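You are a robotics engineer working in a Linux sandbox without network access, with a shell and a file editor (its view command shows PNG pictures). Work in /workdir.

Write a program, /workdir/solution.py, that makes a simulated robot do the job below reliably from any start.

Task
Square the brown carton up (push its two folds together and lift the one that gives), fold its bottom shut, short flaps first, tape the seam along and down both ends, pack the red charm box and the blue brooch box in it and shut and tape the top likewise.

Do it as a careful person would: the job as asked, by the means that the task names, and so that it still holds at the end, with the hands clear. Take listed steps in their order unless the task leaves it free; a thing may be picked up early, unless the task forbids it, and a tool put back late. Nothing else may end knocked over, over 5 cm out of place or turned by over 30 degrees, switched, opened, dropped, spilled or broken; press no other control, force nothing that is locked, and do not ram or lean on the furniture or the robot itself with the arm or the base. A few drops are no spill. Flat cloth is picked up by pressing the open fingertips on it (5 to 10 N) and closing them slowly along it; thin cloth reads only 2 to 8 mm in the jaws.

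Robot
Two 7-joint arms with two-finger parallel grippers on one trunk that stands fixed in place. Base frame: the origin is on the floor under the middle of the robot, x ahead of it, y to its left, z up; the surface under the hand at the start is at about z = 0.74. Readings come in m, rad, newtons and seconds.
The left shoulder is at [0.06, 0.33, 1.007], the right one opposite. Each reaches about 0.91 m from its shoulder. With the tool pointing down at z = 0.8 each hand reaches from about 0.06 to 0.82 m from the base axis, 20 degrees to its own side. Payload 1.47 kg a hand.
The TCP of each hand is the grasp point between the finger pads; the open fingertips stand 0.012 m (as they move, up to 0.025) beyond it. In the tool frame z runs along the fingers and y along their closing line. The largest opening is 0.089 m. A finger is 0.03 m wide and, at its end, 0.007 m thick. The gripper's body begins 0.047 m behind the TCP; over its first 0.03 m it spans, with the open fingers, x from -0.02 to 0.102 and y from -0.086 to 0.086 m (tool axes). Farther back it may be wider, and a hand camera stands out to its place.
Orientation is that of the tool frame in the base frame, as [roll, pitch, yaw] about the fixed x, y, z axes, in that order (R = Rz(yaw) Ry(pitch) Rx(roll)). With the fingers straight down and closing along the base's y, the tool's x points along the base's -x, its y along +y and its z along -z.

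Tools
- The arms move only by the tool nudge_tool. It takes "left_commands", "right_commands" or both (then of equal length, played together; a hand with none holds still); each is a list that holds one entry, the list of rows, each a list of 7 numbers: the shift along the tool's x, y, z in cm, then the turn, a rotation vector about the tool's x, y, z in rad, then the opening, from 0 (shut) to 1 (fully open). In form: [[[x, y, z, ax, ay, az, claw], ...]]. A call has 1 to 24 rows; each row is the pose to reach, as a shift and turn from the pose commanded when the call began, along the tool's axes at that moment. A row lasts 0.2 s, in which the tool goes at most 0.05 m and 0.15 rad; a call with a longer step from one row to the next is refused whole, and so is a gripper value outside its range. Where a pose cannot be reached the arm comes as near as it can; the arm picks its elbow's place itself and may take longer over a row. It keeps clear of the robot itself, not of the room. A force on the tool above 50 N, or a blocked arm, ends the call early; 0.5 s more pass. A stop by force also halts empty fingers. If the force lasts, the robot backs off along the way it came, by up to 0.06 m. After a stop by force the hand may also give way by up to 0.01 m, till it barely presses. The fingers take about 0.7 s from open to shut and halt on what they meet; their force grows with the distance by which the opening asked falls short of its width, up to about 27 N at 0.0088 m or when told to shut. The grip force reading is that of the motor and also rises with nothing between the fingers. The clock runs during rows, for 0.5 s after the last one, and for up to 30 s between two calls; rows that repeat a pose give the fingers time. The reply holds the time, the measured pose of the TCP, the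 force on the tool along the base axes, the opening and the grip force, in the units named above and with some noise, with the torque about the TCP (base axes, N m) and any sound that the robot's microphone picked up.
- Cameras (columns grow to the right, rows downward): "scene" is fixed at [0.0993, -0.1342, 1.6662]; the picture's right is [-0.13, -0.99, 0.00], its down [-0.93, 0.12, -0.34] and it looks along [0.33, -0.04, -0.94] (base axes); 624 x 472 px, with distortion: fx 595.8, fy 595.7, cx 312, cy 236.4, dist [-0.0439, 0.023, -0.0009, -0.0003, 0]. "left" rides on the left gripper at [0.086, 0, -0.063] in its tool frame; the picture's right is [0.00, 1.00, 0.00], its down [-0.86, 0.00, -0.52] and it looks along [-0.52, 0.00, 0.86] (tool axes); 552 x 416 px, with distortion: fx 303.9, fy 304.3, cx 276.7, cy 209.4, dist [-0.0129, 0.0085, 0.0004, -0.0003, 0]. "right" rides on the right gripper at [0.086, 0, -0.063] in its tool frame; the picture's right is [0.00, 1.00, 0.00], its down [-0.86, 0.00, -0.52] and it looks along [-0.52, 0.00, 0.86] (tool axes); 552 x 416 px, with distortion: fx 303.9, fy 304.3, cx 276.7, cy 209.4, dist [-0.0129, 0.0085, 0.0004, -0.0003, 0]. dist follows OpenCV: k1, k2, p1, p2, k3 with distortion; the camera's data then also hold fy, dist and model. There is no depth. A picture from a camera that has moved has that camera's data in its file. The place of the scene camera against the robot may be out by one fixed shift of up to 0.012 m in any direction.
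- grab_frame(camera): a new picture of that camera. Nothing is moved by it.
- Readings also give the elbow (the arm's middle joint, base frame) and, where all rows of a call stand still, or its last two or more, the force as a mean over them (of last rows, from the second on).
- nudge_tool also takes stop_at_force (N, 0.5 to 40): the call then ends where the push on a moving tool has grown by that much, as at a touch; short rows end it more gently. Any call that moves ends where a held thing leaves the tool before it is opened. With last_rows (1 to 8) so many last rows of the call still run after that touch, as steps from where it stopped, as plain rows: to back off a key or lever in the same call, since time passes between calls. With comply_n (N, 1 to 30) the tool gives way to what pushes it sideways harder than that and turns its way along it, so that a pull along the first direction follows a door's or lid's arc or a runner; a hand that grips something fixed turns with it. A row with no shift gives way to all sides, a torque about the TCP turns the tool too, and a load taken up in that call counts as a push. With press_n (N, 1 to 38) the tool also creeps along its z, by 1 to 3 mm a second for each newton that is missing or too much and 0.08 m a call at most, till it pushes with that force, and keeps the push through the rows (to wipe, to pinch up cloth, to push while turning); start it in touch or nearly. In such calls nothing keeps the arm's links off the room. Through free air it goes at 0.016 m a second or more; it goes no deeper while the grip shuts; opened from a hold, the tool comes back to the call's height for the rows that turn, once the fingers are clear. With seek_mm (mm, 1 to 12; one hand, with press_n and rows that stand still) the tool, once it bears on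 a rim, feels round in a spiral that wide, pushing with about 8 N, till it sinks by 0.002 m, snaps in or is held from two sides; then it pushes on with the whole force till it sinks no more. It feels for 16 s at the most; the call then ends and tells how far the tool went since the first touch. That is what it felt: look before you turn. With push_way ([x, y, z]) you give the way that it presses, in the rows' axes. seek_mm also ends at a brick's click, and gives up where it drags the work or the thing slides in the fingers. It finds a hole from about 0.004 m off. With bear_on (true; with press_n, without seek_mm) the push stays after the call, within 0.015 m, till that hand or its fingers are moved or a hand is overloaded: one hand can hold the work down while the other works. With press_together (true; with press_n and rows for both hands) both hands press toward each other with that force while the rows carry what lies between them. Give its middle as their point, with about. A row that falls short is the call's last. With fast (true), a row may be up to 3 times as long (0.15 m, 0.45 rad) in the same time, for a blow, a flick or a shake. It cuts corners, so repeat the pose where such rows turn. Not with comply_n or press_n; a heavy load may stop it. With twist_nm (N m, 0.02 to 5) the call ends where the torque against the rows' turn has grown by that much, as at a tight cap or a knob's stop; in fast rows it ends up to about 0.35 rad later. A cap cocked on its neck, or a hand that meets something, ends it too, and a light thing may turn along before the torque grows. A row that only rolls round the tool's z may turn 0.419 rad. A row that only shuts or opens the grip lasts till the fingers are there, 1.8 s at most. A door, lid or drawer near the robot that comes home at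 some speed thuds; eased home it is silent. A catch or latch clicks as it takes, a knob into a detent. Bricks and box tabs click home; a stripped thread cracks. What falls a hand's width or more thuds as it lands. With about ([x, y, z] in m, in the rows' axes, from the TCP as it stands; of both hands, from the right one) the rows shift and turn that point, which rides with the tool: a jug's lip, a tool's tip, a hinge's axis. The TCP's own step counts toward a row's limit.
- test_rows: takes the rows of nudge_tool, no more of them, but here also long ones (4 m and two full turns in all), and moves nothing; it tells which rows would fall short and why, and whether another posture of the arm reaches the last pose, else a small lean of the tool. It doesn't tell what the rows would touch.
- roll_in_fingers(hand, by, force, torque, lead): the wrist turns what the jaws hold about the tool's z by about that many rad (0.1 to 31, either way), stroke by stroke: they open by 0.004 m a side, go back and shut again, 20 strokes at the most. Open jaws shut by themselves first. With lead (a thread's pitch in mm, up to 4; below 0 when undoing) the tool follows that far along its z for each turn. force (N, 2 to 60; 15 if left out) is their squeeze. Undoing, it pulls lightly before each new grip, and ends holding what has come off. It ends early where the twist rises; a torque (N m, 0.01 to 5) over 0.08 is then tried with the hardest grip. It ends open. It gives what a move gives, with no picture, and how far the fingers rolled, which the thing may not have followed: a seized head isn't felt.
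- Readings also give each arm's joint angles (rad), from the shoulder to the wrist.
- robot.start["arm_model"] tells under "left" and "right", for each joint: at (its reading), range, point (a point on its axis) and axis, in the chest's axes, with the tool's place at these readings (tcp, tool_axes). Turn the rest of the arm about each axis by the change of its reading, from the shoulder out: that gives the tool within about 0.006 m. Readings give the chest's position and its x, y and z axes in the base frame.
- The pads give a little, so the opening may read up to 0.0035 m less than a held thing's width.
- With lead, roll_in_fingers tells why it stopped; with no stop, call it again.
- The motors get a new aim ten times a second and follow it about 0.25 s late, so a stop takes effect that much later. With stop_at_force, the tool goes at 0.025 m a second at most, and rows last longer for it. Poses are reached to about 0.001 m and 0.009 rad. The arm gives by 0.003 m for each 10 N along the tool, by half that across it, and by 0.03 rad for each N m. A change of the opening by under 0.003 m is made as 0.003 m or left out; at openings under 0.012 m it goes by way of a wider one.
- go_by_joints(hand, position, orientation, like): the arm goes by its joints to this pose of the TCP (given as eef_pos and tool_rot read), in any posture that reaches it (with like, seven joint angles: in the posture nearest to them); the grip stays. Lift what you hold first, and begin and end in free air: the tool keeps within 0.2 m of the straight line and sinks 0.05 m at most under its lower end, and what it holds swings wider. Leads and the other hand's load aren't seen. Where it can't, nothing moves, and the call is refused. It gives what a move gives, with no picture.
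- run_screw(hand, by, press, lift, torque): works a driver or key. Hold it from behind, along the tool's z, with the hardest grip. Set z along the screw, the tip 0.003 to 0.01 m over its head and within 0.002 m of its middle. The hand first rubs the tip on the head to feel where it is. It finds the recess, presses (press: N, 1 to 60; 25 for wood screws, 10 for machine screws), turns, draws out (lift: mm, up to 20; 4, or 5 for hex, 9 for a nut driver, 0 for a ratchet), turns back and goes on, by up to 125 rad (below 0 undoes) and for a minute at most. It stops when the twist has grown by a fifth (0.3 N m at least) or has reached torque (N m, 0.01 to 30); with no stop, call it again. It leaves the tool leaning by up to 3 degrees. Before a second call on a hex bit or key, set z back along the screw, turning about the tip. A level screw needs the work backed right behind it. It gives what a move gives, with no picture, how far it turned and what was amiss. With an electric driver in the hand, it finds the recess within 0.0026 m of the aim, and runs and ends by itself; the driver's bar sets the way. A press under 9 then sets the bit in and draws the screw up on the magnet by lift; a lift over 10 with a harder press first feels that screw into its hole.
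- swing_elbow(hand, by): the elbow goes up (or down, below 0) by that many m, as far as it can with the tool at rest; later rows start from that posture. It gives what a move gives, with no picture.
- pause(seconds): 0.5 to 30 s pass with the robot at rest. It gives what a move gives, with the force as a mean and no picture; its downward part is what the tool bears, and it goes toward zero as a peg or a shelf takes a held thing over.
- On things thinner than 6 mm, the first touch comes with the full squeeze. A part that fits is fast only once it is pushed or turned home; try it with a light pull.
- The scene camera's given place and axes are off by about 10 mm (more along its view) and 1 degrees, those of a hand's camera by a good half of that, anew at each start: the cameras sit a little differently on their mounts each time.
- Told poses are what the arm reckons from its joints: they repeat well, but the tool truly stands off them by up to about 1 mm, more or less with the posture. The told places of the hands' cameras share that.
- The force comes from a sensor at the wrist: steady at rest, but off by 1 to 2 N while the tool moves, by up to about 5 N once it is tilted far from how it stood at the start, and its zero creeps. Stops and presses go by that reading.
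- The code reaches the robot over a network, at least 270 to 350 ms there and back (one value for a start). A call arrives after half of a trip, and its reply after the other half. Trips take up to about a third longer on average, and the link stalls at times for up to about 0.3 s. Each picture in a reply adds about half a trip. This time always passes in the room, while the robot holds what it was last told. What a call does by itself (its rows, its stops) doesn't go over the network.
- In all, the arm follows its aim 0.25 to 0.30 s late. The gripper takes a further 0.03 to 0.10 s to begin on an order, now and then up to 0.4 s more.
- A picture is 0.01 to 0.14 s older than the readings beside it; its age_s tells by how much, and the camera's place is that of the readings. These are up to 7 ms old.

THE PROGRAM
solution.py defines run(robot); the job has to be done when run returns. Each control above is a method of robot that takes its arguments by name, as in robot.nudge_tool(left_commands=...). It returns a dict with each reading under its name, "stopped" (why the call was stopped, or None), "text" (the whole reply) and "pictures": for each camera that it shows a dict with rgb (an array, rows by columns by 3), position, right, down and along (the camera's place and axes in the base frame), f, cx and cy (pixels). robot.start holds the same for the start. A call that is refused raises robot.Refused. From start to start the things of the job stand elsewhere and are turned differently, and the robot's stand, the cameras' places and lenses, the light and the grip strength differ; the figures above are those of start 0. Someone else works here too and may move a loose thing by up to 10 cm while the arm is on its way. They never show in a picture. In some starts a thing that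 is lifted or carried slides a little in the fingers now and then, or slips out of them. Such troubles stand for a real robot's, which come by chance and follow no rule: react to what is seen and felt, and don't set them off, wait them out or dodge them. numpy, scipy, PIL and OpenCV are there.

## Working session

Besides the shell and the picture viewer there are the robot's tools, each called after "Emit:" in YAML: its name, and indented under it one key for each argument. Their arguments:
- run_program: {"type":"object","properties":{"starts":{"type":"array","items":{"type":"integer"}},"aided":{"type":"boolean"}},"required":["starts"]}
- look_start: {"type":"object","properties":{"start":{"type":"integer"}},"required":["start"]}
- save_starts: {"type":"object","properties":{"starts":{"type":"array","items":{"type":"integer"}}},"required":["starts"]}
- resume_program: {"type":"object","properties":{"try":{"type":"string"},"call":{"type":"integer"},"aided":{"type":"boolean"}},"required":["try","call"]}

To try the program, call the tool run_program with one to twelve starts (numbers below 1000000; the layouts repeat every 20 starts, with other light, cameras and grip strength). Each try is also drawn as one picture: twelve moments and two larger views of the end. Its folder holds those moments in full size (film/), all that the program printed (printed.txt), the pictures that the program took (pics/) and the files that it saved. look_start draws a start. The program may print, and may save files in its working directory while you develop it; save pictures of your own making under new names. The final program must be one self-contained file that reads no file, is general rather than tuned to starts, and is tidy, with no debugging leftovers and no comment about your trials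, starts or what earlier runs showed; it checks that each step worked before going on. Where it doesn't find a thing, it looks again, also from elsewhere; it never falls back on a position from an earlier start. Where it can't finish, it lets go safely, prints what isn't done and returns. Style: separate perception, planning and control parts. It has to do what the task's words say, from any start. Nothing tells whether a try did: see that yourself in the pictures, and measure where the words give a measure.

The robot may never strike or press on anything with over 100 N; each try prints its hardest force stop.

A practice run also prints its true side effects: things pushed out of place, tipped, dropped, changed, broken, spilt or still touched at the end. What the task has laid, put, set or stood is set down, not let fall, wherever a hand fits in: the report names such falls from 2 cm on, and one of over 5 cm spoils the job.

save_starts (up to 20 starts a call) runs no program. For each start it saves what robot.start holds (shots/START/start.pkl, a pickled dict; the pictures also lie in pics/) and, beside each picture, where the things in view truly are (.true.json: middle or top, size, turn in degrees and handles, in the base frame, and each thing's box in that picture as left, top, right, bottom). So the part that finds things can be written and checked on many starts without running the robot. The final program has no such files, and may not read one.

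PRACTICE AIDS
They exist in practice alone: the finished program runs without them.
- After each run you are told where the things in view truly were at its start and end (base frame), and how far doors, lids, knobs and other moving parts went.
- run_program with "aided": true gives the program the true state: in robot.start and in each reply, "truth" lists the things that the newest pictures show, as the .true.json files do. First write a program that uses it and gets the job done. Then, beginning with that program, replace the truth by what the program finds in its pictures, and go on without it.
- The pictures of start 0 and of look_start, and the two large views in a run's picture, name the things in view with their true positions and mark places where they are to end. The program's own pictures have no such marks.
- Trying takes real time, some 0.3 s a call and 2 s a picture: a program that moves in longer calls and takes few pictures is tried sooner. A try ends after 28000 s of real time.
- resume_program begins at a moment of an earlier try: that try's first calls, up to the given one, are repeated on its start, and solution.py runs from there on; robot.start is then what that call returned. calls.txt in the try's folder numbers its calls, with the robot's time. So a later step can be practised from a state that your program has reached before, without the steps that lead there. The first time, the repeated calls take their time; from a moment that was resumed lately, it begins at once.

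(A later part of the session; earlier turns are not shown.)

```bash
cd /workdir && ls runs/108_start243 runs/108_start243/pics | tail -50 | grep png | tr '\n' ' '; sed -n '610,770p' runs/108_start243/calls.txt | cut -c1-170
```

```text
587_scene.png 588_right.png 591_scene.png 592_right.png 610_scene.png 611_left.png 612_right.png 681_right.png 692_scene.png 693_left.png 694_right.png 695_scene.png 696_left.png 697_right.png 702_scene.png 703_right.png 706_scene.png 707_right.png 723_scene.png 724_left.png 725_right.png 792_right.png 803_scene.png 804_left.png 805_right.png 610 1116.4 s nudge_tool
611 1120.8 s nudge_tool
612 1122.8 s nudge_tool
613 1124.7 s go_by_joints
614 1126.7 s go_by_joints
615 1128.6 s go_by_joints
616 1130.5 s go_by_joints
617 1131.6 s nudge_tool
618 1132.9 s pause
619 1135.9 s nudge_tool
620 1136.9 s nudge_tool
621 1138.0 s nudge_tool
622 1139.1 s nudge_tool
623 1142.1 s nudge_tool
624 1143.5 s pause
625 1145.0 s nudge_tool
626 1146.3 s nudge_tool
627 1147.8 s nudge_tool
628 1148.8 s nudge_tool
629 1150.5 s nudge_tool
630 1153.4 s nudge_tool
631 1157.9 s nudge_tool
632 1159.9 s nudge_tool
633 1161.8 s go_by_joints
634 1163.9 s go_by_joints
635 1165.7 s go_by_joints
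636 1167.7 s go_by_joints
637 1169.3 s nudge_tool
638 1170.9 s go_by_joints
639 1172.5 s go_by_joints
640 1174.8 s go_by_joints
641 1176.4 s go_by_joints
642 1177.9 s go_by_joints
643 1179.6 s go_by_joints
644 1180.0 s grab_frame
645 1182.1 s nudge_tool
646 1185.9 s nudge_tool
647 1189.9 s nudge_tool
648 1191.3 s nudge_tool
649 1194.2 s nudge_tool
650 1196.1 s go_by_joints
651 1198.1 s go_by_joints
652 1200.0 s go_by_joints
653 1201.9 s go_by_joints
654 1203.4 s nudge_tool
655 1203.8 s grab_frame
656 1204.2 s grab_frame
657 1204.7 s grab_frame
658 1205.4 s grab_frame
659 1205.9 s grab_frame
660 1206.4 s grab_frame
661 1208.3 s nudge_tool
662 1210.1 s go_by_joints
663 1212.0 s go_by_joints
664 1213.9 s go_by_joints
665 1214.2 s grab_frame
666 1214.7 s grab_frame
667 1216.0 s nudge_tool
668 1220.3 s nudge_tool
669 1220.7 s grab_frame
670 1221.1 s grab_frame
671 1223.6 s nudge_tool
672 1226.5 s nudge_tool
673 1228.1 s go_by_joints
674 1229.8 s go_by_joints
675 1231.4 s go_by_joints
676 1233.8 s go_by_joints
677 1235.6 s go_by_joints
678 1237.1 s go_by_joints
679 1238.6 s go_by_joints
680 1240.6 s go_by_joints
681 1242.6 s go_by_joints
682 1244.5 s go_by_joints
683 1246.4 s go_by_joints
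684 1248.4 s go_by_joints
685 1250.5 s go_by_joints
686 1250.8 s grab_frame
687 1251.3 s grab_frame
688 1251.9 s grab_frame
689 1253.2 s nudge_tool
690 1254.5 s pause
691 1258.6 s nudge_tool
692 1259.7 s nudge_tool
693 1260.8 s nudge_tool
694 1262.8 s nudge_tool
695 1265.8 s nudge_tool
696 1267.1 s pause
697 1269.0 s nudge_tool
698 1270.6 s nudge_tool
699 1271.7 s nudge_tool
700 1273.2 s nudge_tool
701 1274.2 s nudge_tool
702 1275.3 s nudge_tool
703 1277.4 s nudge_tool
704 1278.7 s nudge_tool
705 1279.9 s nudge_tool
706 1281.0 s nudge_tool
707 1282.0 s nudge_tool
708 1283.2 s nudge_tool
709 1284.2 s nudge_tool
710 1285.4 s nudge_tool
711 1287.9 s nudge_tool
712 1290.0 s nudge_tool
713 1292.2 s go_by_joints
714 1294.2 s go_by_joints
715 1296.3 s go_by_joints
716 1298.3 s go_by_joints
717 1300.2 s go_by_joints
718 1302.1 s go_by_joints
719 1306.0 s nudge_tool
720 1310.6 s nudge_tool
721 1315.2 s nudge_tool
722 1316.9 s nudge_tool
723 1319.0 s go_by_joints
724 1321.1 s go_by_joints
725 1323.0 s go_by_joints
726 1325.0 s go_by_joints
727 1326.1 s nudge_tool
728 1327.5 s pause
729 1330.4 s nudge_tool
730 1331.5 s nudge_tool
731 1332.6 s nudge_tool
732 1333.7 s nudge_tool
733 1336.8 s nudge_tool
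734 1338.1 s pause
735 1339.5 s nudge_tool
736 1340.7 s nudge_tool
737 1341.8 s nudge_tool
738 1343.3 s nudge_tool
739 1345.0 s nudge_tool
740 1346.1 s nudge_tool
741 1349.0 s nudge_tool
742 1352.7 s nudge_tool
743 1354.7 s nudge_tool
744 1356.6 s go_by_joints
745 1358.5 s go_by_joints
746 1360.6 s go_by_joints
747 1362.5 s go_by_joints
748 1364.2 s nudge_tool
749 1366.4 s go_by_joints
750 1368.7 s go_by_joints
751 1370.4 s go_by_joints
752 1372.0 s go_by_joints
753 1374.3 s go_by_joints
754 1374.7 s grab_frame
755 1376.0 s nudge_tool
756 1379.8 s nudge_tool
757 1383.4 s nudge_tool
758 1385.8 s nudge_tool
759 1387.8 s nudge_tool
760 1389.8 s go_by_joints
761 1391.6 s go_by_joints
762 1393.6 s go_by_joints
763 1395.1 s nudge_tool
764 1395.4 s grab_frame
765 1396.0 s grab_frame
766 1396.4 s grab_frame
```

```bash
cd /workdir && cat src/80_job.py
```

```text
# ======================================================================================
# The job
# ======================================================================================

ATTEMPTS = 5
UNMOVED = 0.006
COMPUTING_ERRORS = ArithmeticError, LookupError, ValueError, cv2.error


class Held(NamedTuple):
    """A thing as it lay, the pose on it at which the tool took it, and the opening that frees it."""
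    thing: Thing
    grasp: Pose
    open_grip: float


class Bench:
    """Keeps track of where things are, and brings the hands to them."""

    def __init__(self, robot):
        self.hands = Hands(robot)
        self.planner = Planner(self.hands.arms)
        self.eyes, self.mover, self.worker = Eyes(self.hands), Mover(self.hands, self.planner), Worker(self.hands)
        self.world, self.rounds = None, 0
        self.views, self.rivals = [], []
        self.held, self.lost, self.doubted, self.homes = {}, {}, {}, {}

    @property
    def carton(self):
        return self.world.things["carton"]

    @property
    def tactics(self):
        return Tactics(self.planner, self.world)

    def adopt(self, world):
        self.world, self.mover.blocks, self.mover.middle = world, world.blocks, world.middle

    def expect(self, carton, *rivals):
        """Note the state that the carton should be in, and others that it may be in instead."""
        self.world.things["carton"], self.rivals = carton, list(rivals)

    def in_hand(self, side):
        thing, grasp, _ = self.held[side]
        return replace(thing, pose=self.hands.pose(side).carry(grasp.inverse()))

    def look(self, *cameras):
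        hiding = [block for side in self.held for block in self.in_hand(side).blocks()]
        return [view.without(hiding) for view in self.eyes.look(*cameras)]

    def tour(self):
        """Bring the free hands' cameras to one viewpoint after another, a little elsewhere each time round."""
        shift = 0.05 * heading(110 * self.rounds) * bool(self.rounds)
        self.rounds += 1
        self.mover.stand_by()
        for side in [side for side in SIDES if side not in self.held]:
            out = self.hands.arms[side].mirror
            y = out * 0.25 - 0.1
            for eye, target, rolls in (((0.33, y, 1.2), (0.62, -0.12, TABLE), (150, 180, 210)),
                                       ((0.38, y - out * 0.22, 1.22), (0.62, out * 0.1 - 0.1, TABLE), (90, -90)),
                                       ((0.36, y - out * 0.05, 1.19), (0.7, -0.12, 0.8), (0,)),
                                       ((0.42, y, 1.28), (0.48, y - out * 0.06, TABLE), (0,))):
                if self.mover.point_camera(side, eye + shift, vec(*target), rolls):
                    yield side
            self.mover.stand_by(side)
        yield from ("scene", *SIDES)

    def survey(self):
        """Look at the table from many places, which also tells how the cameras sit."""
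        self.views = [self.hands.picture(camera) for camera in self.tour()]
        self.eyes.calibrate(self.views)
        self.adopt(first_world(self.views))

    def update(self, sought=()):
        """Take over what the latest views show; returns the names of the things that they do."""
        seen = set()
        for name, thing in {**self.world.things, **self.lost}.items():
            guesses = [thing, *self.rivals] if name == "carton" else [thing]
            sighting = follow_up(self.views, self.world, guesses, name in sought or name in self.lost)
            if believed(sighting):
                self.world.things[name] = sighting.thing
                self.lost.pop(name, None)
                seen.add(name)
        return seen

    def stand_back(self):
        self.mover.stand_by()
        self.views = self.look()

    def review(self, *wanted):
        """See where everything is; look from other places for the carton and what else is wanted."""
        self.stand_back()
        missing = {"carton", *wanted} - self.update()
        if missing:
            self.views = [view for camera in self.tour() for view in self.look(camera)]
            missing -= self.update(missing)
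        if missing:
            raise Setback(f"the {missing.pop()} was not found")
        self.rivals = []

    def locate(self, name):
        if name in self.lost:
            self.review(name)
        return self.world.things[name]

    def approach(self, name, planning):
        """Bring the hands over a thing that is still where it was seen; returns the plan and its paths.

        The hands hide much of it there, so less is asked of that view each time a free one shows it unmoved.
        """
        plan, confirmed = None, 0
        for _ in range(ATTEMPTS):
            thing = self.locate(name)
            plan = plan if confirmed else planning(thing)
            if not plan:
                raise Cramped(f"the hands have no room at the {name}")
            self.mover.begin(plan, thing)
            views = unhidden(self.look("scene", *plan.tracks), self.world, thing)
            sighting = refine(views, thing)
            clear = sighting.support >= enough_support(thing) * (0.6 if confirmed else 1.0)
            there = clear and sighting.thing.distance(thing) < (0.02 if confirmed else 0.01)
            if there:
                thing = self.world.things[name] = refine(views + unhidden(self.views, self.world, thing), thing).thing
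            if there or confirmed > 1:
                paths = plan.paths(thing)
                self.worker.play(paths, "hover")
                return plan, paths
            self.review(name)
            confirmed = confirmed + 1 if self.world.things[name].distance(thing) < UNMOVED else 0
        raise Setback(f"the {name} does not keep still")

    def close_in(self, name, planning):
        """Go on till the hands all but touch the thing, and take a last look, unless that has misled here before."""
        plan, paths = self.approach(name, planning)
        self.worker.approach(paths, "near")
        thing, doubted = self.world.things[name], self.doubted.pop(name, None)
        misleading = doubted and doubted.distance(thing) < UNMOVED
        if not misleading and has_moved(self.look("scene", *paths), self.world, thing):
            self.doubted[name] = thing
            self.worker.approach(paths, "hover")
            raise Setback(f"the {name} has moved")
        return plan, paths

    def work_on_carton(self, planning, action, outcomes=None):
        """Do something to the carton and see what has become of it; outcomes gives its likely states."""
        plan, paths = self.close_in("carton", planning)
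        self.expect(*(outcomes(self.carton) if outcomes else [plan.goal]), self.carton)
        action(paths)
        self.review()

    def set_right(self, name, planning, action):
        """Turn or shift a thing that lies badly; how it then lies is to be seen anew."""
        plan, paths = self.approach(name, planning)
        self.worker.approach(paths, "near")
        self.lost[name] = self.world.things[name] = plan.goal
        action(paths)

    def pick_up(self, name, planning, grasp, width, load):
        paths = self.close_in(name, planning)[1]
        (side, path), = paths.items()
        self.worker.grasp(paths, width)
        self.hands.load[side], self.mover.cares[side] = load, carrying_cares(grasp, self.world.table)
        self.held[side] = Held(self.world.things.pop(name), grasp, path["near"][0].grip)
        self.homes.setdefault(name, self.held[side].thing)
        self.worker.play(paths, "lift", step=0.012)

    def present_grasp(self, side):
        """The tool's pose on the thing that it holds, which may have slid in the fingers; None if too far to tell."""
        if not self.hands.holds(side):
            raise Setback("the hand lost what it held")
        thing, grasp, _ = self.held[side]
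        if thing.upper_side < 1:
            return grasp
        sighting = refine_held(self.eyes.look(side), self.in_hand(side), grasp.p)
        if sighting.support < 0.3:
            return None
        return sighting.thing.pose.inverse().carry(self.hands.pose(side)).gripping(grasp.grip)

    def sound_grasp(self, side, leeway):
        """The present grasp; what has slid too far is put down, to be taken anew."""
        grasp, held, palm = self.present_grasp(side), self.held[side], vec(0, 0, -0.1)
        if not grasp or norm(grasp.points(palm) - held.grasp.points(palm)) > leeway:
            self.mover.stand_by(other(side))
            self.put_down(side)
            raise Setback(f"the {held.thing.name} had slid in the fingers")
        return grasp

    def put_down(self, side, there=None):
        """Put what is held at a place; with none given, the gun goes to its own and a box to where it lay."""
        thing, grasp, open_grip = self.held[side]
        there = there or (self.homes[thing.name] if isinstance(thing, Gun) else thing)
        plan = self.tactics.put_back(there, side, grasp, open_grip, near=self.hands.joints(side))
        if not plan:
            raise Setback(f"the place for the {there.name} is out of reach")
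        self.mover.begin(plan, there)
        self.worker.set_down({side: putting_back(there, self.present_grasp(side) or grasp, open_grip)})
        self.let_go(side)
        self.world.things[there.name] = there
        self.review(there.name)

    def let_go(self, side):
        self.hands.load[side], self.mover.cares[side] = NO_LOAD, ()
        return self.held.pop(side).thing

    def recover(self):
        """After a setback, get clear and see how things stand."""
        for side in [side for side in self.held if not self.hands.holds(side)]:
            thing = self.let_go(side)
            self.lost[thing.name] = thing
        if self.world:
            self.worker.withdraw(self.carton)
            self.review()


class Job(Bench):
    """Each step looks, plans, acts and checks; after a Setback it can be run again."""

    def __init__(self, robot):
        super().__init__(robot)
        self.berth_way, self.packed, self.rips = None, [], Counter()
        self.troubles = Setback, robot.Refused, *COMPUTING_ERRORS

    def square(self):
        for limit in (EASY, HARD, HARD):
            if self.carton.skew < 45 and worst([self.tactics.square(self.carton)]) > limit:
                self.work_on_carton(self.tactics.drag_to_square, self.worker.drag)
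        if self.carton.skew < SQUARE_ENOUGH:
            self.work_on_carton(self.tactics.square, self.worker.square,
                                lambda carton: [carton.opened(skew) for skew in (84, 70, 50, 30)])
        if self.carton.skew < SQUARE_ENOUGH:
            raise Setback("the carton is not square")

    def turn_up(self, end):
        def need(carton):
            return [self.tactics.fold_short(carton) if end == BOTTOM else self.tactics.carry(carton, carton, 0.02)]

        for _ in range(6):
            if self.carton.upper_end == end:
                return
            self.work_on_carton(lambda carton: self.tactics.tip_toward(carton, end, need), self.worker.tip)
        raise Setback("the carton did not turn over")

    def carry_carton(self, planning):
        action = self.worker.tip if self.carton.long_flaps.max() > LONG_FOLDED else self.worker.carry
        self.work_on_carton(partial(planning, lift=0.005 if self.packed else 0.02), action)

    def make_room(self, need):
        """Carry the carton to where what comes next is easy, unless it is so already."""
        for limit in (EASY, HARD):
            if worst(need(self.carton)) > limit:
                self.carry_carton(partial(self.tactics.carry_for, need=need))

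    def fold_short(self, end):
        self.turn_up(end)
        for deepest in SHORT_FOLD + vec(0, 10):
            if self.carton.short_flaps.min() < SHORT_FOLDED:
                if not self.tactics.fold_short(self.carton):
                    self.make_room(lambda carton: [self.tactics.fold_short(carton)])
                self.work_on_carton(partial(self.tactics.fold_short, deepest=deepest), self.worker.fold_short,
                                    lambda carton: [carton.folded(angle) for angle in (SHORT_REST, SHORT_REST / 2)])
        if self.carton.short_flaps.min() < SHORT_FOLDED:
            raise Setback("the short flaps did not stay down")

    def fold_long(self, end):
        self.fold_short(end)
        if self.carton.long_flaps.max() < LONG_FOLDED:
            self.make_room(self.tactics.for_taping)
        if self.carton.long_flaps.min() < LONG_FOLDED:
            self.work_on_carton(self.tactics.fold_long, self.worker.fold_long, lambda carton: [
                carton.folded(90, angles) for angles in (LONG_REST, (LONG_REST, 0), (0, LONG_REST))])
        if self.carton.long_flaps.min() < LONG_FOLDED:
            raise Setback("the long flaps did not fold")

    def pick_up_gun(self, side):
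        self.pick_up(Gun.name, partial(self.tactics.take_gun, side=side), GUN_GRASP, HANDLE_HIGH[1] - HANDLE_LOW[1],
                     gun_load(GUN_GRASP))

    def right_gun(self):
        """The left hand takes a gun that it can pass to the right one; any other is set right where it is."""
        gun = self.locate(Gun.name)
        home = self.homes.get(Gun.name, gun)
        if self.tactics.take_gun(gun, "left") and self.tactics.passing_place(home):
            self.pick_up_gun("left")
        else:
            self.set_right(Gun.name, partial(self.tactics.right_gun, home=home), self.worker.carry)

    def take_gun(self):
        for _ in range(ATTEMPTS):
            if "left" in self.held:
                self.put_down("left", self.tactics.passing_place(self.homes[Gun.name]))
            if "right" in self.held:
                return
            if self.tactics.take_gun(self.locate(Gun.name)):
                return self.pick_up_gun("right")
            self.right_gun()
        raise Cramped("the hands have no room at the tape gun")

    def tape(self, end):
        if not self.is_taped(end):
            self.lay_tape(end)
            self.mover.retire("left")
            self.put_gun_back()
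            if not self.is_taped(end):
                raise Setback("the tape does not cover the seam and both ends")
        self.expect(self.carton.sealed())
        self.rips.clear()

    def lay_tape(self, end):
        if self.carton.upper_end != end or not self.tactics.tape(self.carton):
            self.put_gun_back()
            self.fold_long(end)
            self.make_room(self.tactics.for_taping)
        self.take_gun()
        plans = self.tactics.tape(self.carton)
        if not plans:
            raise Setback("the seam is out of the gun's reach")
        rolling, shut, steady = plans
        self.mover.begin(rolling, self.carton)
        self.mover.begin(shut, self.carton)
        views = self.look("scene", "left")
        sighting = refine(views, self.carton)
        if sighting.support < 0.4 or sighting.thing.distance(self.carton) > 0.015:
            raise Setback("the carton has moved")
        self.expect(refine(views + self.views, self.carton).thing)
        grasp, (direction,) = self.sound_grasp("right", 0.025), rolling.tracks["right"].choice
        taper = Taper(self.worker, taping(self.carton, grasp, direction), direction, self.rips)
        self.expect(self.carton.folded(90, 90), self.carton.folded(90, LONG_REST))
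        with self.worker.holding(shut.paths(self.carton)):
            taper.start()
        self.mover.stand_by("left")
        taper.cross()
        self.mover.begin(steady, self.carton)
        with self.worker.holding(steady.paths(self.carton)):
            taper.finish()

    def is_taped(self, end):
        return self.carton.upper_end == end and self.carton.long_flaps.min() > SHUT and not self.tape_is_missing()

    def tape_is_missing(self):
        """An end that the pictures leave in doubt is looked at from close by; out of reach, the sound has to tell."""
        carton = self.carton
        for end in BOTH_WAYS:
            wall = level_frame(carton, carton.lid_height - 0.03, end).carry(Pose(X * HALF_LENGTH, np.eye(3)))
            eyes = [wall.points(vec(x, y, z)) for x, z in ((0.17, 0.22), (0.11, 0.2), (0.12, 0.27))
                    for y in (0, 0.1, -0.1)]
            if not all(tape_shown(self.views, carton, end)):
                if any(self.mover.point_camera("left", eye, wall.p) for eye in eyes):
                    self.views += self.look("left")
        self.mover.stand_by()
        shown = {end: tape_shown(self.views, carton, end) for end in (0, *BOTH_WAYS)}
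        return (any(False in stretches for stretches in shown.values())
                or any(None in shown[end] and self.rips[end] < len(shown[end]) for end in BOTH_WAYS))

    def put_gun_back(self):
        home = self.homes.get(Gun.name)
        if home and (self.held or not self.locate(Gun.name).lies_like(home)):
            self.take_gun()
            self.put_down("right")
            if not self.locate(Gun.name).lies_like(home):
                raise Setback("the tape gun is not in its place")
        self.homes.pop(Gun.name, None)

    def take_box(self, name):
        if not self.held:
            box = self.locate(name)
            self.pick_up(name, self.tactics.take_box, box_grasp(box), 2 * box.half[1], box_load(box))
        return next(iter(self.held))

    def is_hemmed_in(self, box):
        return not (box.on_end or self.tactics.take_box(box)) and self.tactics.draw_out(box) is not None

    def draw_out(self, name):
        self.set_right(name, self.tactics.draw_out, self.worker.drag)
        self.review(name)

    def make_way(self):
        """Do the first of these that applies.

        Put down what is held, take the carton away from a fallen gun, draw out a box that is hemmed in,
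        or put the nearest box further off.
        """
        for side in self.held:
            return self.put_down(side)
        home = self.homes.get(Gun.name)
        if home and self.tactics.carry_aside(self.carton, home, 0.02):
            return self.carry_carton(partial(self.tactics.carry_aside, home=home))
        for box in filter(self.is_hemmed_in, self.world.boxes):
            return self.draw_out(box.name)
        for box in sorted(self.world.boxes, key=lambda box: box.blocks()[0].distance(self.world.middle)):
            take = self.tactics.take_box(box)
            there = take and self.tactics.out_of_the_way(box, *take.tracks)
            if there:
                return self.put_down(self.take_box(box.name), there)

    def for_packing(self, carton):
        return self.tactics.for_packing(carton, [self.berth_way] if self.packed else BERTH_WAYS)

    def prepare_packing(self):
        self.turn_up(TOP)
        self.make_room(self.for_packing)
        plans = self.for_packing(self.carton)
        if worst(plans) == np.inf:
            raise Cramped("the carton cannot be packed where it stands")
        self.berth_way, = (track.choice for track in plans[0].tracks.values())

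    def is_inside(self, box):
        """Look into the carton for a box, from right above it if it does not show at once."""
        if shows_inside(self.views, self.carton, box, self.packed):
            return True
        for side in SIDES:
            if self.mover.point_camera(side, at_height(self.carton.pose.p, TABLE + 0.4), self.carton.pose.p):
                return shows_inside(self.look(side), self.carton, box, self.packed)
        return False

    def ready_box(self, name):
        """See to it that a box lies so that a hand can take it and bring it into the carton."""
        for _ in range(3):
            if self.is_hemmed_in(self.locate(name)):
                self.draw_out(name)
            if self.carton.upper_end != TOP or worst(self.tactics.for_packing(self.carton, [self.berth_way])) > HARD:
                self.prepare_packing()
            if not self.locate(name).on_end:
                return
            self.set_right(name, self.tactics.lay_down, self.worker.carry)

    def put_in(self, name):
        """Bring a box into the carton; till it has been seen there, it counts as lost."""
        if not self.held:
            self.ready_box(name)
        side = self.take_box(name)
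        box = self.held[side].thing
        self.approach("carton", lambda carton: self.tactics.pack(carton, box, side, self.berth_way))
        grasp = self.sound_grasp(side, 0.011)
        self.worker.set_down({side: packing(self.carton, box, grasp, *self.berth_way)})
        self.lost[name] = self.let_go(side)
        self.stand_back()

    def pack(self, name):
        if name not in self.lost or not self.is_inside(self.lost[name]):
            self.put_in(name)
            if not self.is_inside(self.lost[name]):
                raise Setback(f"the {name} is not in the carton")
        self.mover.stand_by()
        self.packed.append(self.lost.pop(name))
        self.update()

    def steps(self):
        def closing(name, end):
            return [(f"fold the {name}'s short flaps", partial(self.fold_short, end)),
                    (f"fold the {name}'s long flaps", partial(self.fold_long, end)),
                    ("take the tape gun", self.take_gun),
                    (f"tape the {name}", partial(self.tape, end)),
                    ("put the tape gun back", self.put_gun_back)]

        return [("find the things", self.survey),
                ("square the carton up", self.square),
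                ("turn its bottom up", partial(self.turn_up, BOTTOM)),
                *closing("bottom", BOTTOM),
                ("turn its top up", partial(self.turn_up, TOP)),
                ("set it ready for packing", self.prepare_packing),
                ("pack the red box", partial(self.pack, "red box")),
                ("pack the blue box", partial(self.pack, "blue box")),
                *closing("top", TOP)]

    def attempt(self, name, step):
        """Try a step till it works; tells whether it did."""
        trouble = None
        for _ in range(ATTEMPTS):
            try:
                if trouble:
                    self.recover()
                if isinstance(trouble, Cramped):
                    self.make_way()
                step()
                return True
            except self.troubles as setback:
                trouble = setback
                print(f"Could not {name} yet: {setback}")
        return False

    def give_up(self):
        """Get clear, and put down what is held: where it lay, or else right below the hand."""
        with suppress(*self.troubles):
            self.recover()
        for side in list(self.held):
            with suppress(*self.troubles):
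                self.put_down(side)
        for side, held in self.held.items():
            with suppress(*self.troubles):
                self.worker.set_down_here(side, held.open_grip)

    def do(self):
        steps = self.steps()
        while steps and self.attempt(*steps[0]):
            del steps[0]
        if steps:
            self.give_up()
            print("Not done:", "; ".join(name for name, _ in steps))
```

```bash
cd /workdir && cat src/79_taper.py; grep -n "tape\|Tape" src/35_finding.py src/40_watching.py src/30_views.py | head -30
```

```text
class Taper:
    """Leads the gun along its path. The tape takes only under a firm push, and is then heard to rip off the roll.

    rips counts that sound for each end of the carton; the gun goes toward the end that direction names.
    """

    def __init__(self, worker, path, direction, rips):
        self.worker, self.hands, self.path, self.direction, self.rips = worker, worker.hands, path, direction, rips
        self.onward = unit(path["start"][1].p - path["start"][0].p)
        self.unloaded, self.extra = None, np.zeros(3)

    def lead(self, poses, step=0.006, guard=None):
        self.worker.play({"right": {"on": [pose.shifted(self.extra) for pose in poses]}}, "on", step=step, guard=guard)

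    def roll(self, stage, way, force, give):
        """Set the push anew at each pose, and harder where the tape is not heard; returns how often it was."""
        self.hands.heard = ""
        for index, pose in enumerate(self.path[stage]):
            self.lead([pose])
            if self.hands.bear({"right": way}, force, self.unloaded, give) < 0.5 * force:
                raise Setback("the gun did not meet the carton")
            self.extra = self.hands.aim["right"].p - pose.p
            if self.hands.heard.count("rip") <= index:
                self.hands.bear({"right": way}, 1.3 * force, self.unloaded, give)
        return self.hands.heard.count("rip")

    def start(self):
        self.lead(self.path["hover"], step=0.02)
        self.lead(self.path["near"], step=0.02, guard=12)
        self.unloaded = self.worker.forces(["right"])
        self.rips[-self.direction] += self.roll("climb", self.onward, 5.8, 0.0018)
        self.extra = np.zeros(3)
        self.lead(self.path["onto"])
        self.roll("start", -UP, 8.0, 0.0005)

    def cross(self):
        self.roll("along", -UP, 8.0, 0.0006)

    def finish(self):
        self.extra = np.clip(self.extra, -0.004, 0.004)
        self.lead(self.path["corner"])
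        self.unloaded = self.worker.forces(["right"])
        self.rips[self.direction] += self.roll("down", -self.onward, 5.8, 0.0012)
        for _ in range(3):
            self.lead(self.path["cut"])
            if "snap" in self.hands.heard:
                return self.lead(self.path["leave"], step=0.01)
            self.extra = self.extra - self.onward * 0.002
        raise Setback("the tape was not cut")


src/35_finding.py:227:def tape_shown(views, carton, end=0):
src/35_finding.py:228:    """For stretches of the seam, or of the end at 1 or -1, whether tape shows there; None where no view tells.
src/35_finding.py:230:    Tape differs in tint from the card beside it.
```

```bash
cd /workdir && python3 - <<'E'
import cv2,numpy as np
d='runs/108_start243/pics/'
def L(n):
    im=cv2.imread(d+n+'.png'); im=cv2.resize(im,(600,452)); return (255*(im/255.)**0.7).astype(np.uint8)
cv2.imwrite('view/t243.png',np.vstack([np.hstack([L('692_scene'),L('693_left'),L('694_right')]),np.hstack([L('803_scene'),L('804_left'),L('805_right')])]))
E
```

```text
(no output)
```

View /workdir/view/t243.png

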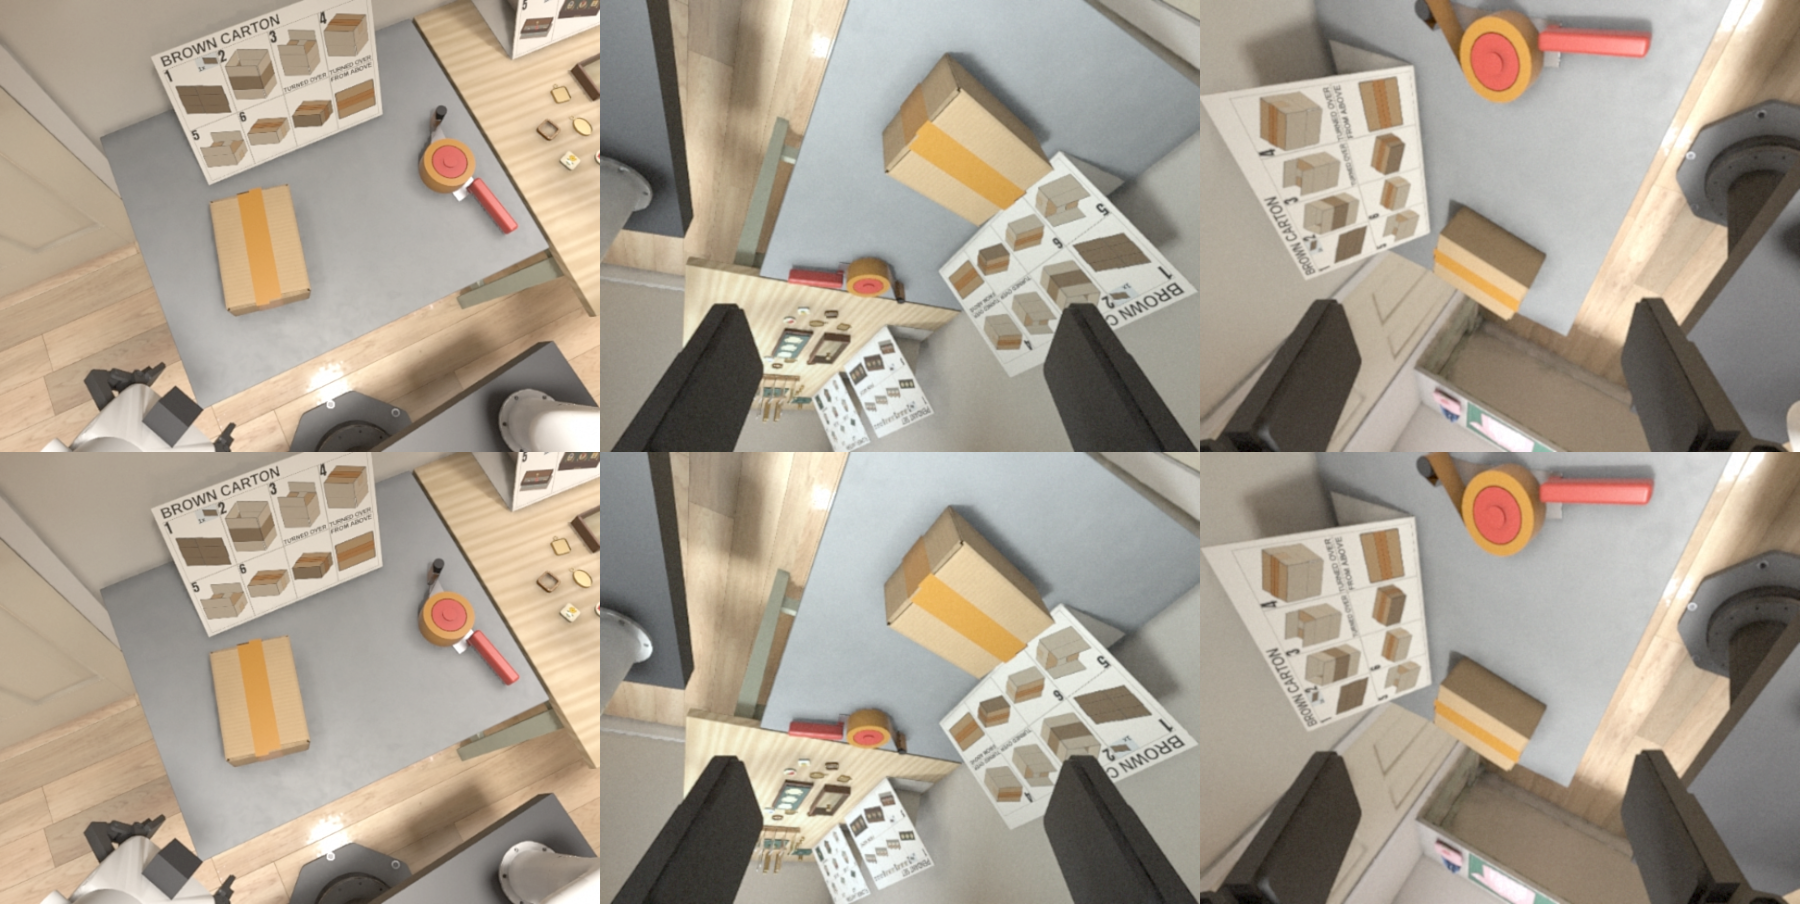

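```bash
cd /workdir && sed -n 220,262p src/35_finding.py; cat src/75_mover.py; cat dev/mk.py; wc -l dev/harness.py dev/dry.py
```

```text
                profile = view.sample(view.shade[..., 1], pixels)[:, seen].mean(1)
                depth += np.median(profile) - profile.min()
        return depth

    return refine(views, max((flat, flat.moved(0, 0, 180)), key=slot_darkness))


def tape_shown(views, carton, end=0):
    """For stretches of the seam, or of the end at 1 or -1, whether tape shows there; None where no view tells.

    Tape differs in tint from the card beside it.
    """
    up = carton.upper_end * UP
    if end:
        normal, middles = end * X, [end * X * (HALF_LENGTH + BOARD) + up * height for height in (0.038, 0.024, 0.009)]
    else:
        normal, middles = up, [X * along + up * (LONG_HINGE + BOARD) for along in np.linspace(-0.094, 0.094, 10)]
    across = vec(-0.055, -0.047, -0.014, -0.008, 0.008, 0.014, 0.047, 0.055)[:, None, None] * Y
    verdicts = []
    for middle in middles:
        patch = carton.pose.points(middle + across + np.linspace(-0.004, 0.004, 5)[:, None] * np.cross(Y, normal))
        contrasts = []
        for view in views:
            pixels = view.project(patch)
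            facing = unit(view.pose.p - carton.pose.points(middle)) @ carton.pose.R @ normal
            if facing > 0.35 and view.sample(view.clear, pixels).min() > 0.99:
                tints = view.sample(view.tint, pixels).mean(1)
                contrasts.append(norm(tints[2:6] - tints[[0, 1, 6, 7]].mean(0)).min())
        verdicts.append(bool(max(contrasts) > 0.055) if contrasts else None)
    return verdicts


def shows_inside(views, carton, box, packed):
    """Whether a good part of a box's lid shows in the carton, or more of its floor is covered than by those packed."""
    spots = level_grid(np.arange(-HALF_LENGTH, HALF_LENGTH, CELL), np.arange(-HALF_WIDTH, HALF_WIDTH, CELL), 0.032)
    spots = at_height(carton.pose.p, carton.floor_height) + spots @ turn(UP, carton.yaw).T

    def area(*colours):
        return max(sum(colour_at([view], colour, spots)[0].sum() for colour in colours) for view in views) * CELL ** 2

    taken = sum(4 * known.half[:2].prod() for known in packed)
    return area(box.colour) > 0.15 * BOX_SIZES[box.colour][:2].prod() or area(*BOX_SIZES, "cream") > taken + 0.003

class Mover:
    """Brings the arms through free air to where their work begins."""

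    def __init__(self, hands, planner):
        self.hands, self.planner = hands, planner
        self.blocks = lambda: UNSEEN_ROOM
        self.middle = vec(0.5, -0.1, TABLE)
        self.cares = {side: () for side in SIDES}
        self.standing_by = {}

    def routes(self, goals, order):
        hulls, routes = {side: self.hands.hull(side) for side in SIDES}, {}
        for side in order:
            (q, grip), load = goals[side], self.hands.load[side]
            hand = np.r_[hand_spheres(min(grip, self.hands.pose(side).grip)), load]
            routes[side] = self.planner.route(side, self.hands.joints(side), q, hand, self.blocks(),
                                              hulls[other(side)], self.cares[side])
            if routes[side] is None:
                return None
            hulls[side] = self.hands.arms[side].hull(q, np.r_[hand_spheres(grip), load])
        return routes

    def reach(self, goals):
        """Go to postures and openings, given by side; tells whether there was a way."""
        routes = next(filter(None, (self.routes(goals, order) for order in itertools.permutations(goals))), {})
        for side, route in routes.items():
            grip = goals[side][1]
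            self.hands.grip(side, min(grip, self.hands.aim[side].grip))
            for q in route:
                stop = self.hands.hop(side, q, LOADED_STRIDE if len(self.hands.load[side]) else STRIDE)
                if stop:
                    raise Setback(f"the {side} arm did not get through: {stop}")
            self.hands.grip(side, grip)
        return bool(routes)

    def point_camera(self, side, eye, target, rolls=range(-180, 180, 30)):
        """Bring a hand's camera to a viewpoint; tells whether there was a way."""
        load, needs = self.hands.load[side], self.cares[side][:1]
        grip = self.hands.aim[side].grip if len(load) else 1.0
        poses = [camera_pose(eye, target, roll, grip) for roll in rolls]
        choices = [(pose,) for pose in poses if all(need(pose.p, pose.R) > 0 for need in needs)]
        tracks = choices and self.planner.tracks(side, lambda pose: {"hover": [pose]}, choices, self.blocks(),
                                                 load=load, near=self.hands.joints(side), seeds=8)
        return any(self.reach({side: (track.q[0], grip)}) for track in tracks[:4])

    def stands_by(self, side):
        return side in self.standing_by and norm(self.hands.joints(side) - self.standing_by[side]) < 0.05

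    def retire(self, side, further=0.0):
        """Bring an arm out of the way, to where its camera overlooks the table."""
        out = self.hands.arms[side].mirror
        for y, z in ((0.42, 1.22), (0.46, 1.3), (0.36, 1.36)):
            if self.point_camera(side, vec(0.36, self.middle[1] + out * (y + further), z), self.middle + UP * 0.08):
                self.standing_by[side] = self.hands.joints(side)
                return

    def stand_by(self, *sides):
        """Each arm gets two tries, for the other may be in its way at first."""
        for side in 2 * (sides or SIDES):
            if not self.stands_by(side):
                self.retire(side)
        if not all(map(self.stands_by, sides or SIDES)):
            raise Setback("an arm found no way out")

    def give_way(self, side, track):
        """An arm that stands by goes further off if the other's work comes near it."""
        for further in (0.1, 0.2):
            if self.stands_by(side) and sphere_gap(track.centres, track.radii, *self.hands.hull(side)).min() < 0.04:
                self.retire(side, further)

    def begin(self, plan, thing):
        """Bring the hands of a plan to their first poses."""
        paths = plan.paths(thing)
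        for side, track in plan.tracks.items():
            if other(side) not in paths:
                self.give_way(other(side), track)
        goals = {side: (track.q[0], paths[side]["hover"][0].grip) for side, track in plan.tracks.items()}
        if not self.reach(goals):
            raise Setback("there is no way to where the work begins")


# usage: mk.py [from=run:k] [end=k] [verb=a,b] [exp=file] [retry=1]
import sys,glob,base64,zlib,pickletools
a=dict(x.split('=') for x in sys.argv[1:]); st=''
src=''.join(open(f).read() for f in sorted(glob.glob('/workdir/src/[1-8]*.py')))+open('/workdir/dev/harness.py').read()
if 'from' in a:
    g={'__name__':'__main__'}; exec(src,g); st=[]
    for f in a['from'].split(','):
        r,k=f.split(':'); d=sorted(glob.glob('/workdir/runs/%s*'%r))[0]; b=open(glob.glob(d+'/**/state_%02d.pkl'%int(k),recursive=True)[0],'rb').read()
        if int(k)>20: S=g['loads_'](b); S['rec']=1; S['k']=int([l for l in open(d+'/log.txt').read().split('saved '+k)[0].split('\n') if l[:1]=='['][-1][1:].split(']')[0]); b=g['dumps_'](S)
        st.append(base64.b64encode(zlib.compress(b)).decode())
        print('resume',d.split('/')[-1],'call',g['loads_'](b)['n'])
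src+='STATE_=%r\nEND_=%s\nVERB_=%r\nRETRY_=%s\n'%(st,a.get('end',99),a['verb'].split(',') if 'verb' in a else [],a.get('retry',0))
if 'exp' in a: src+=open(a['exp']).read()
open('/workdir/solution.py','w').write(src); compile(src,'s','exec')
  130 dev/harness.py
   85 dev/dry.py
  215 total
```

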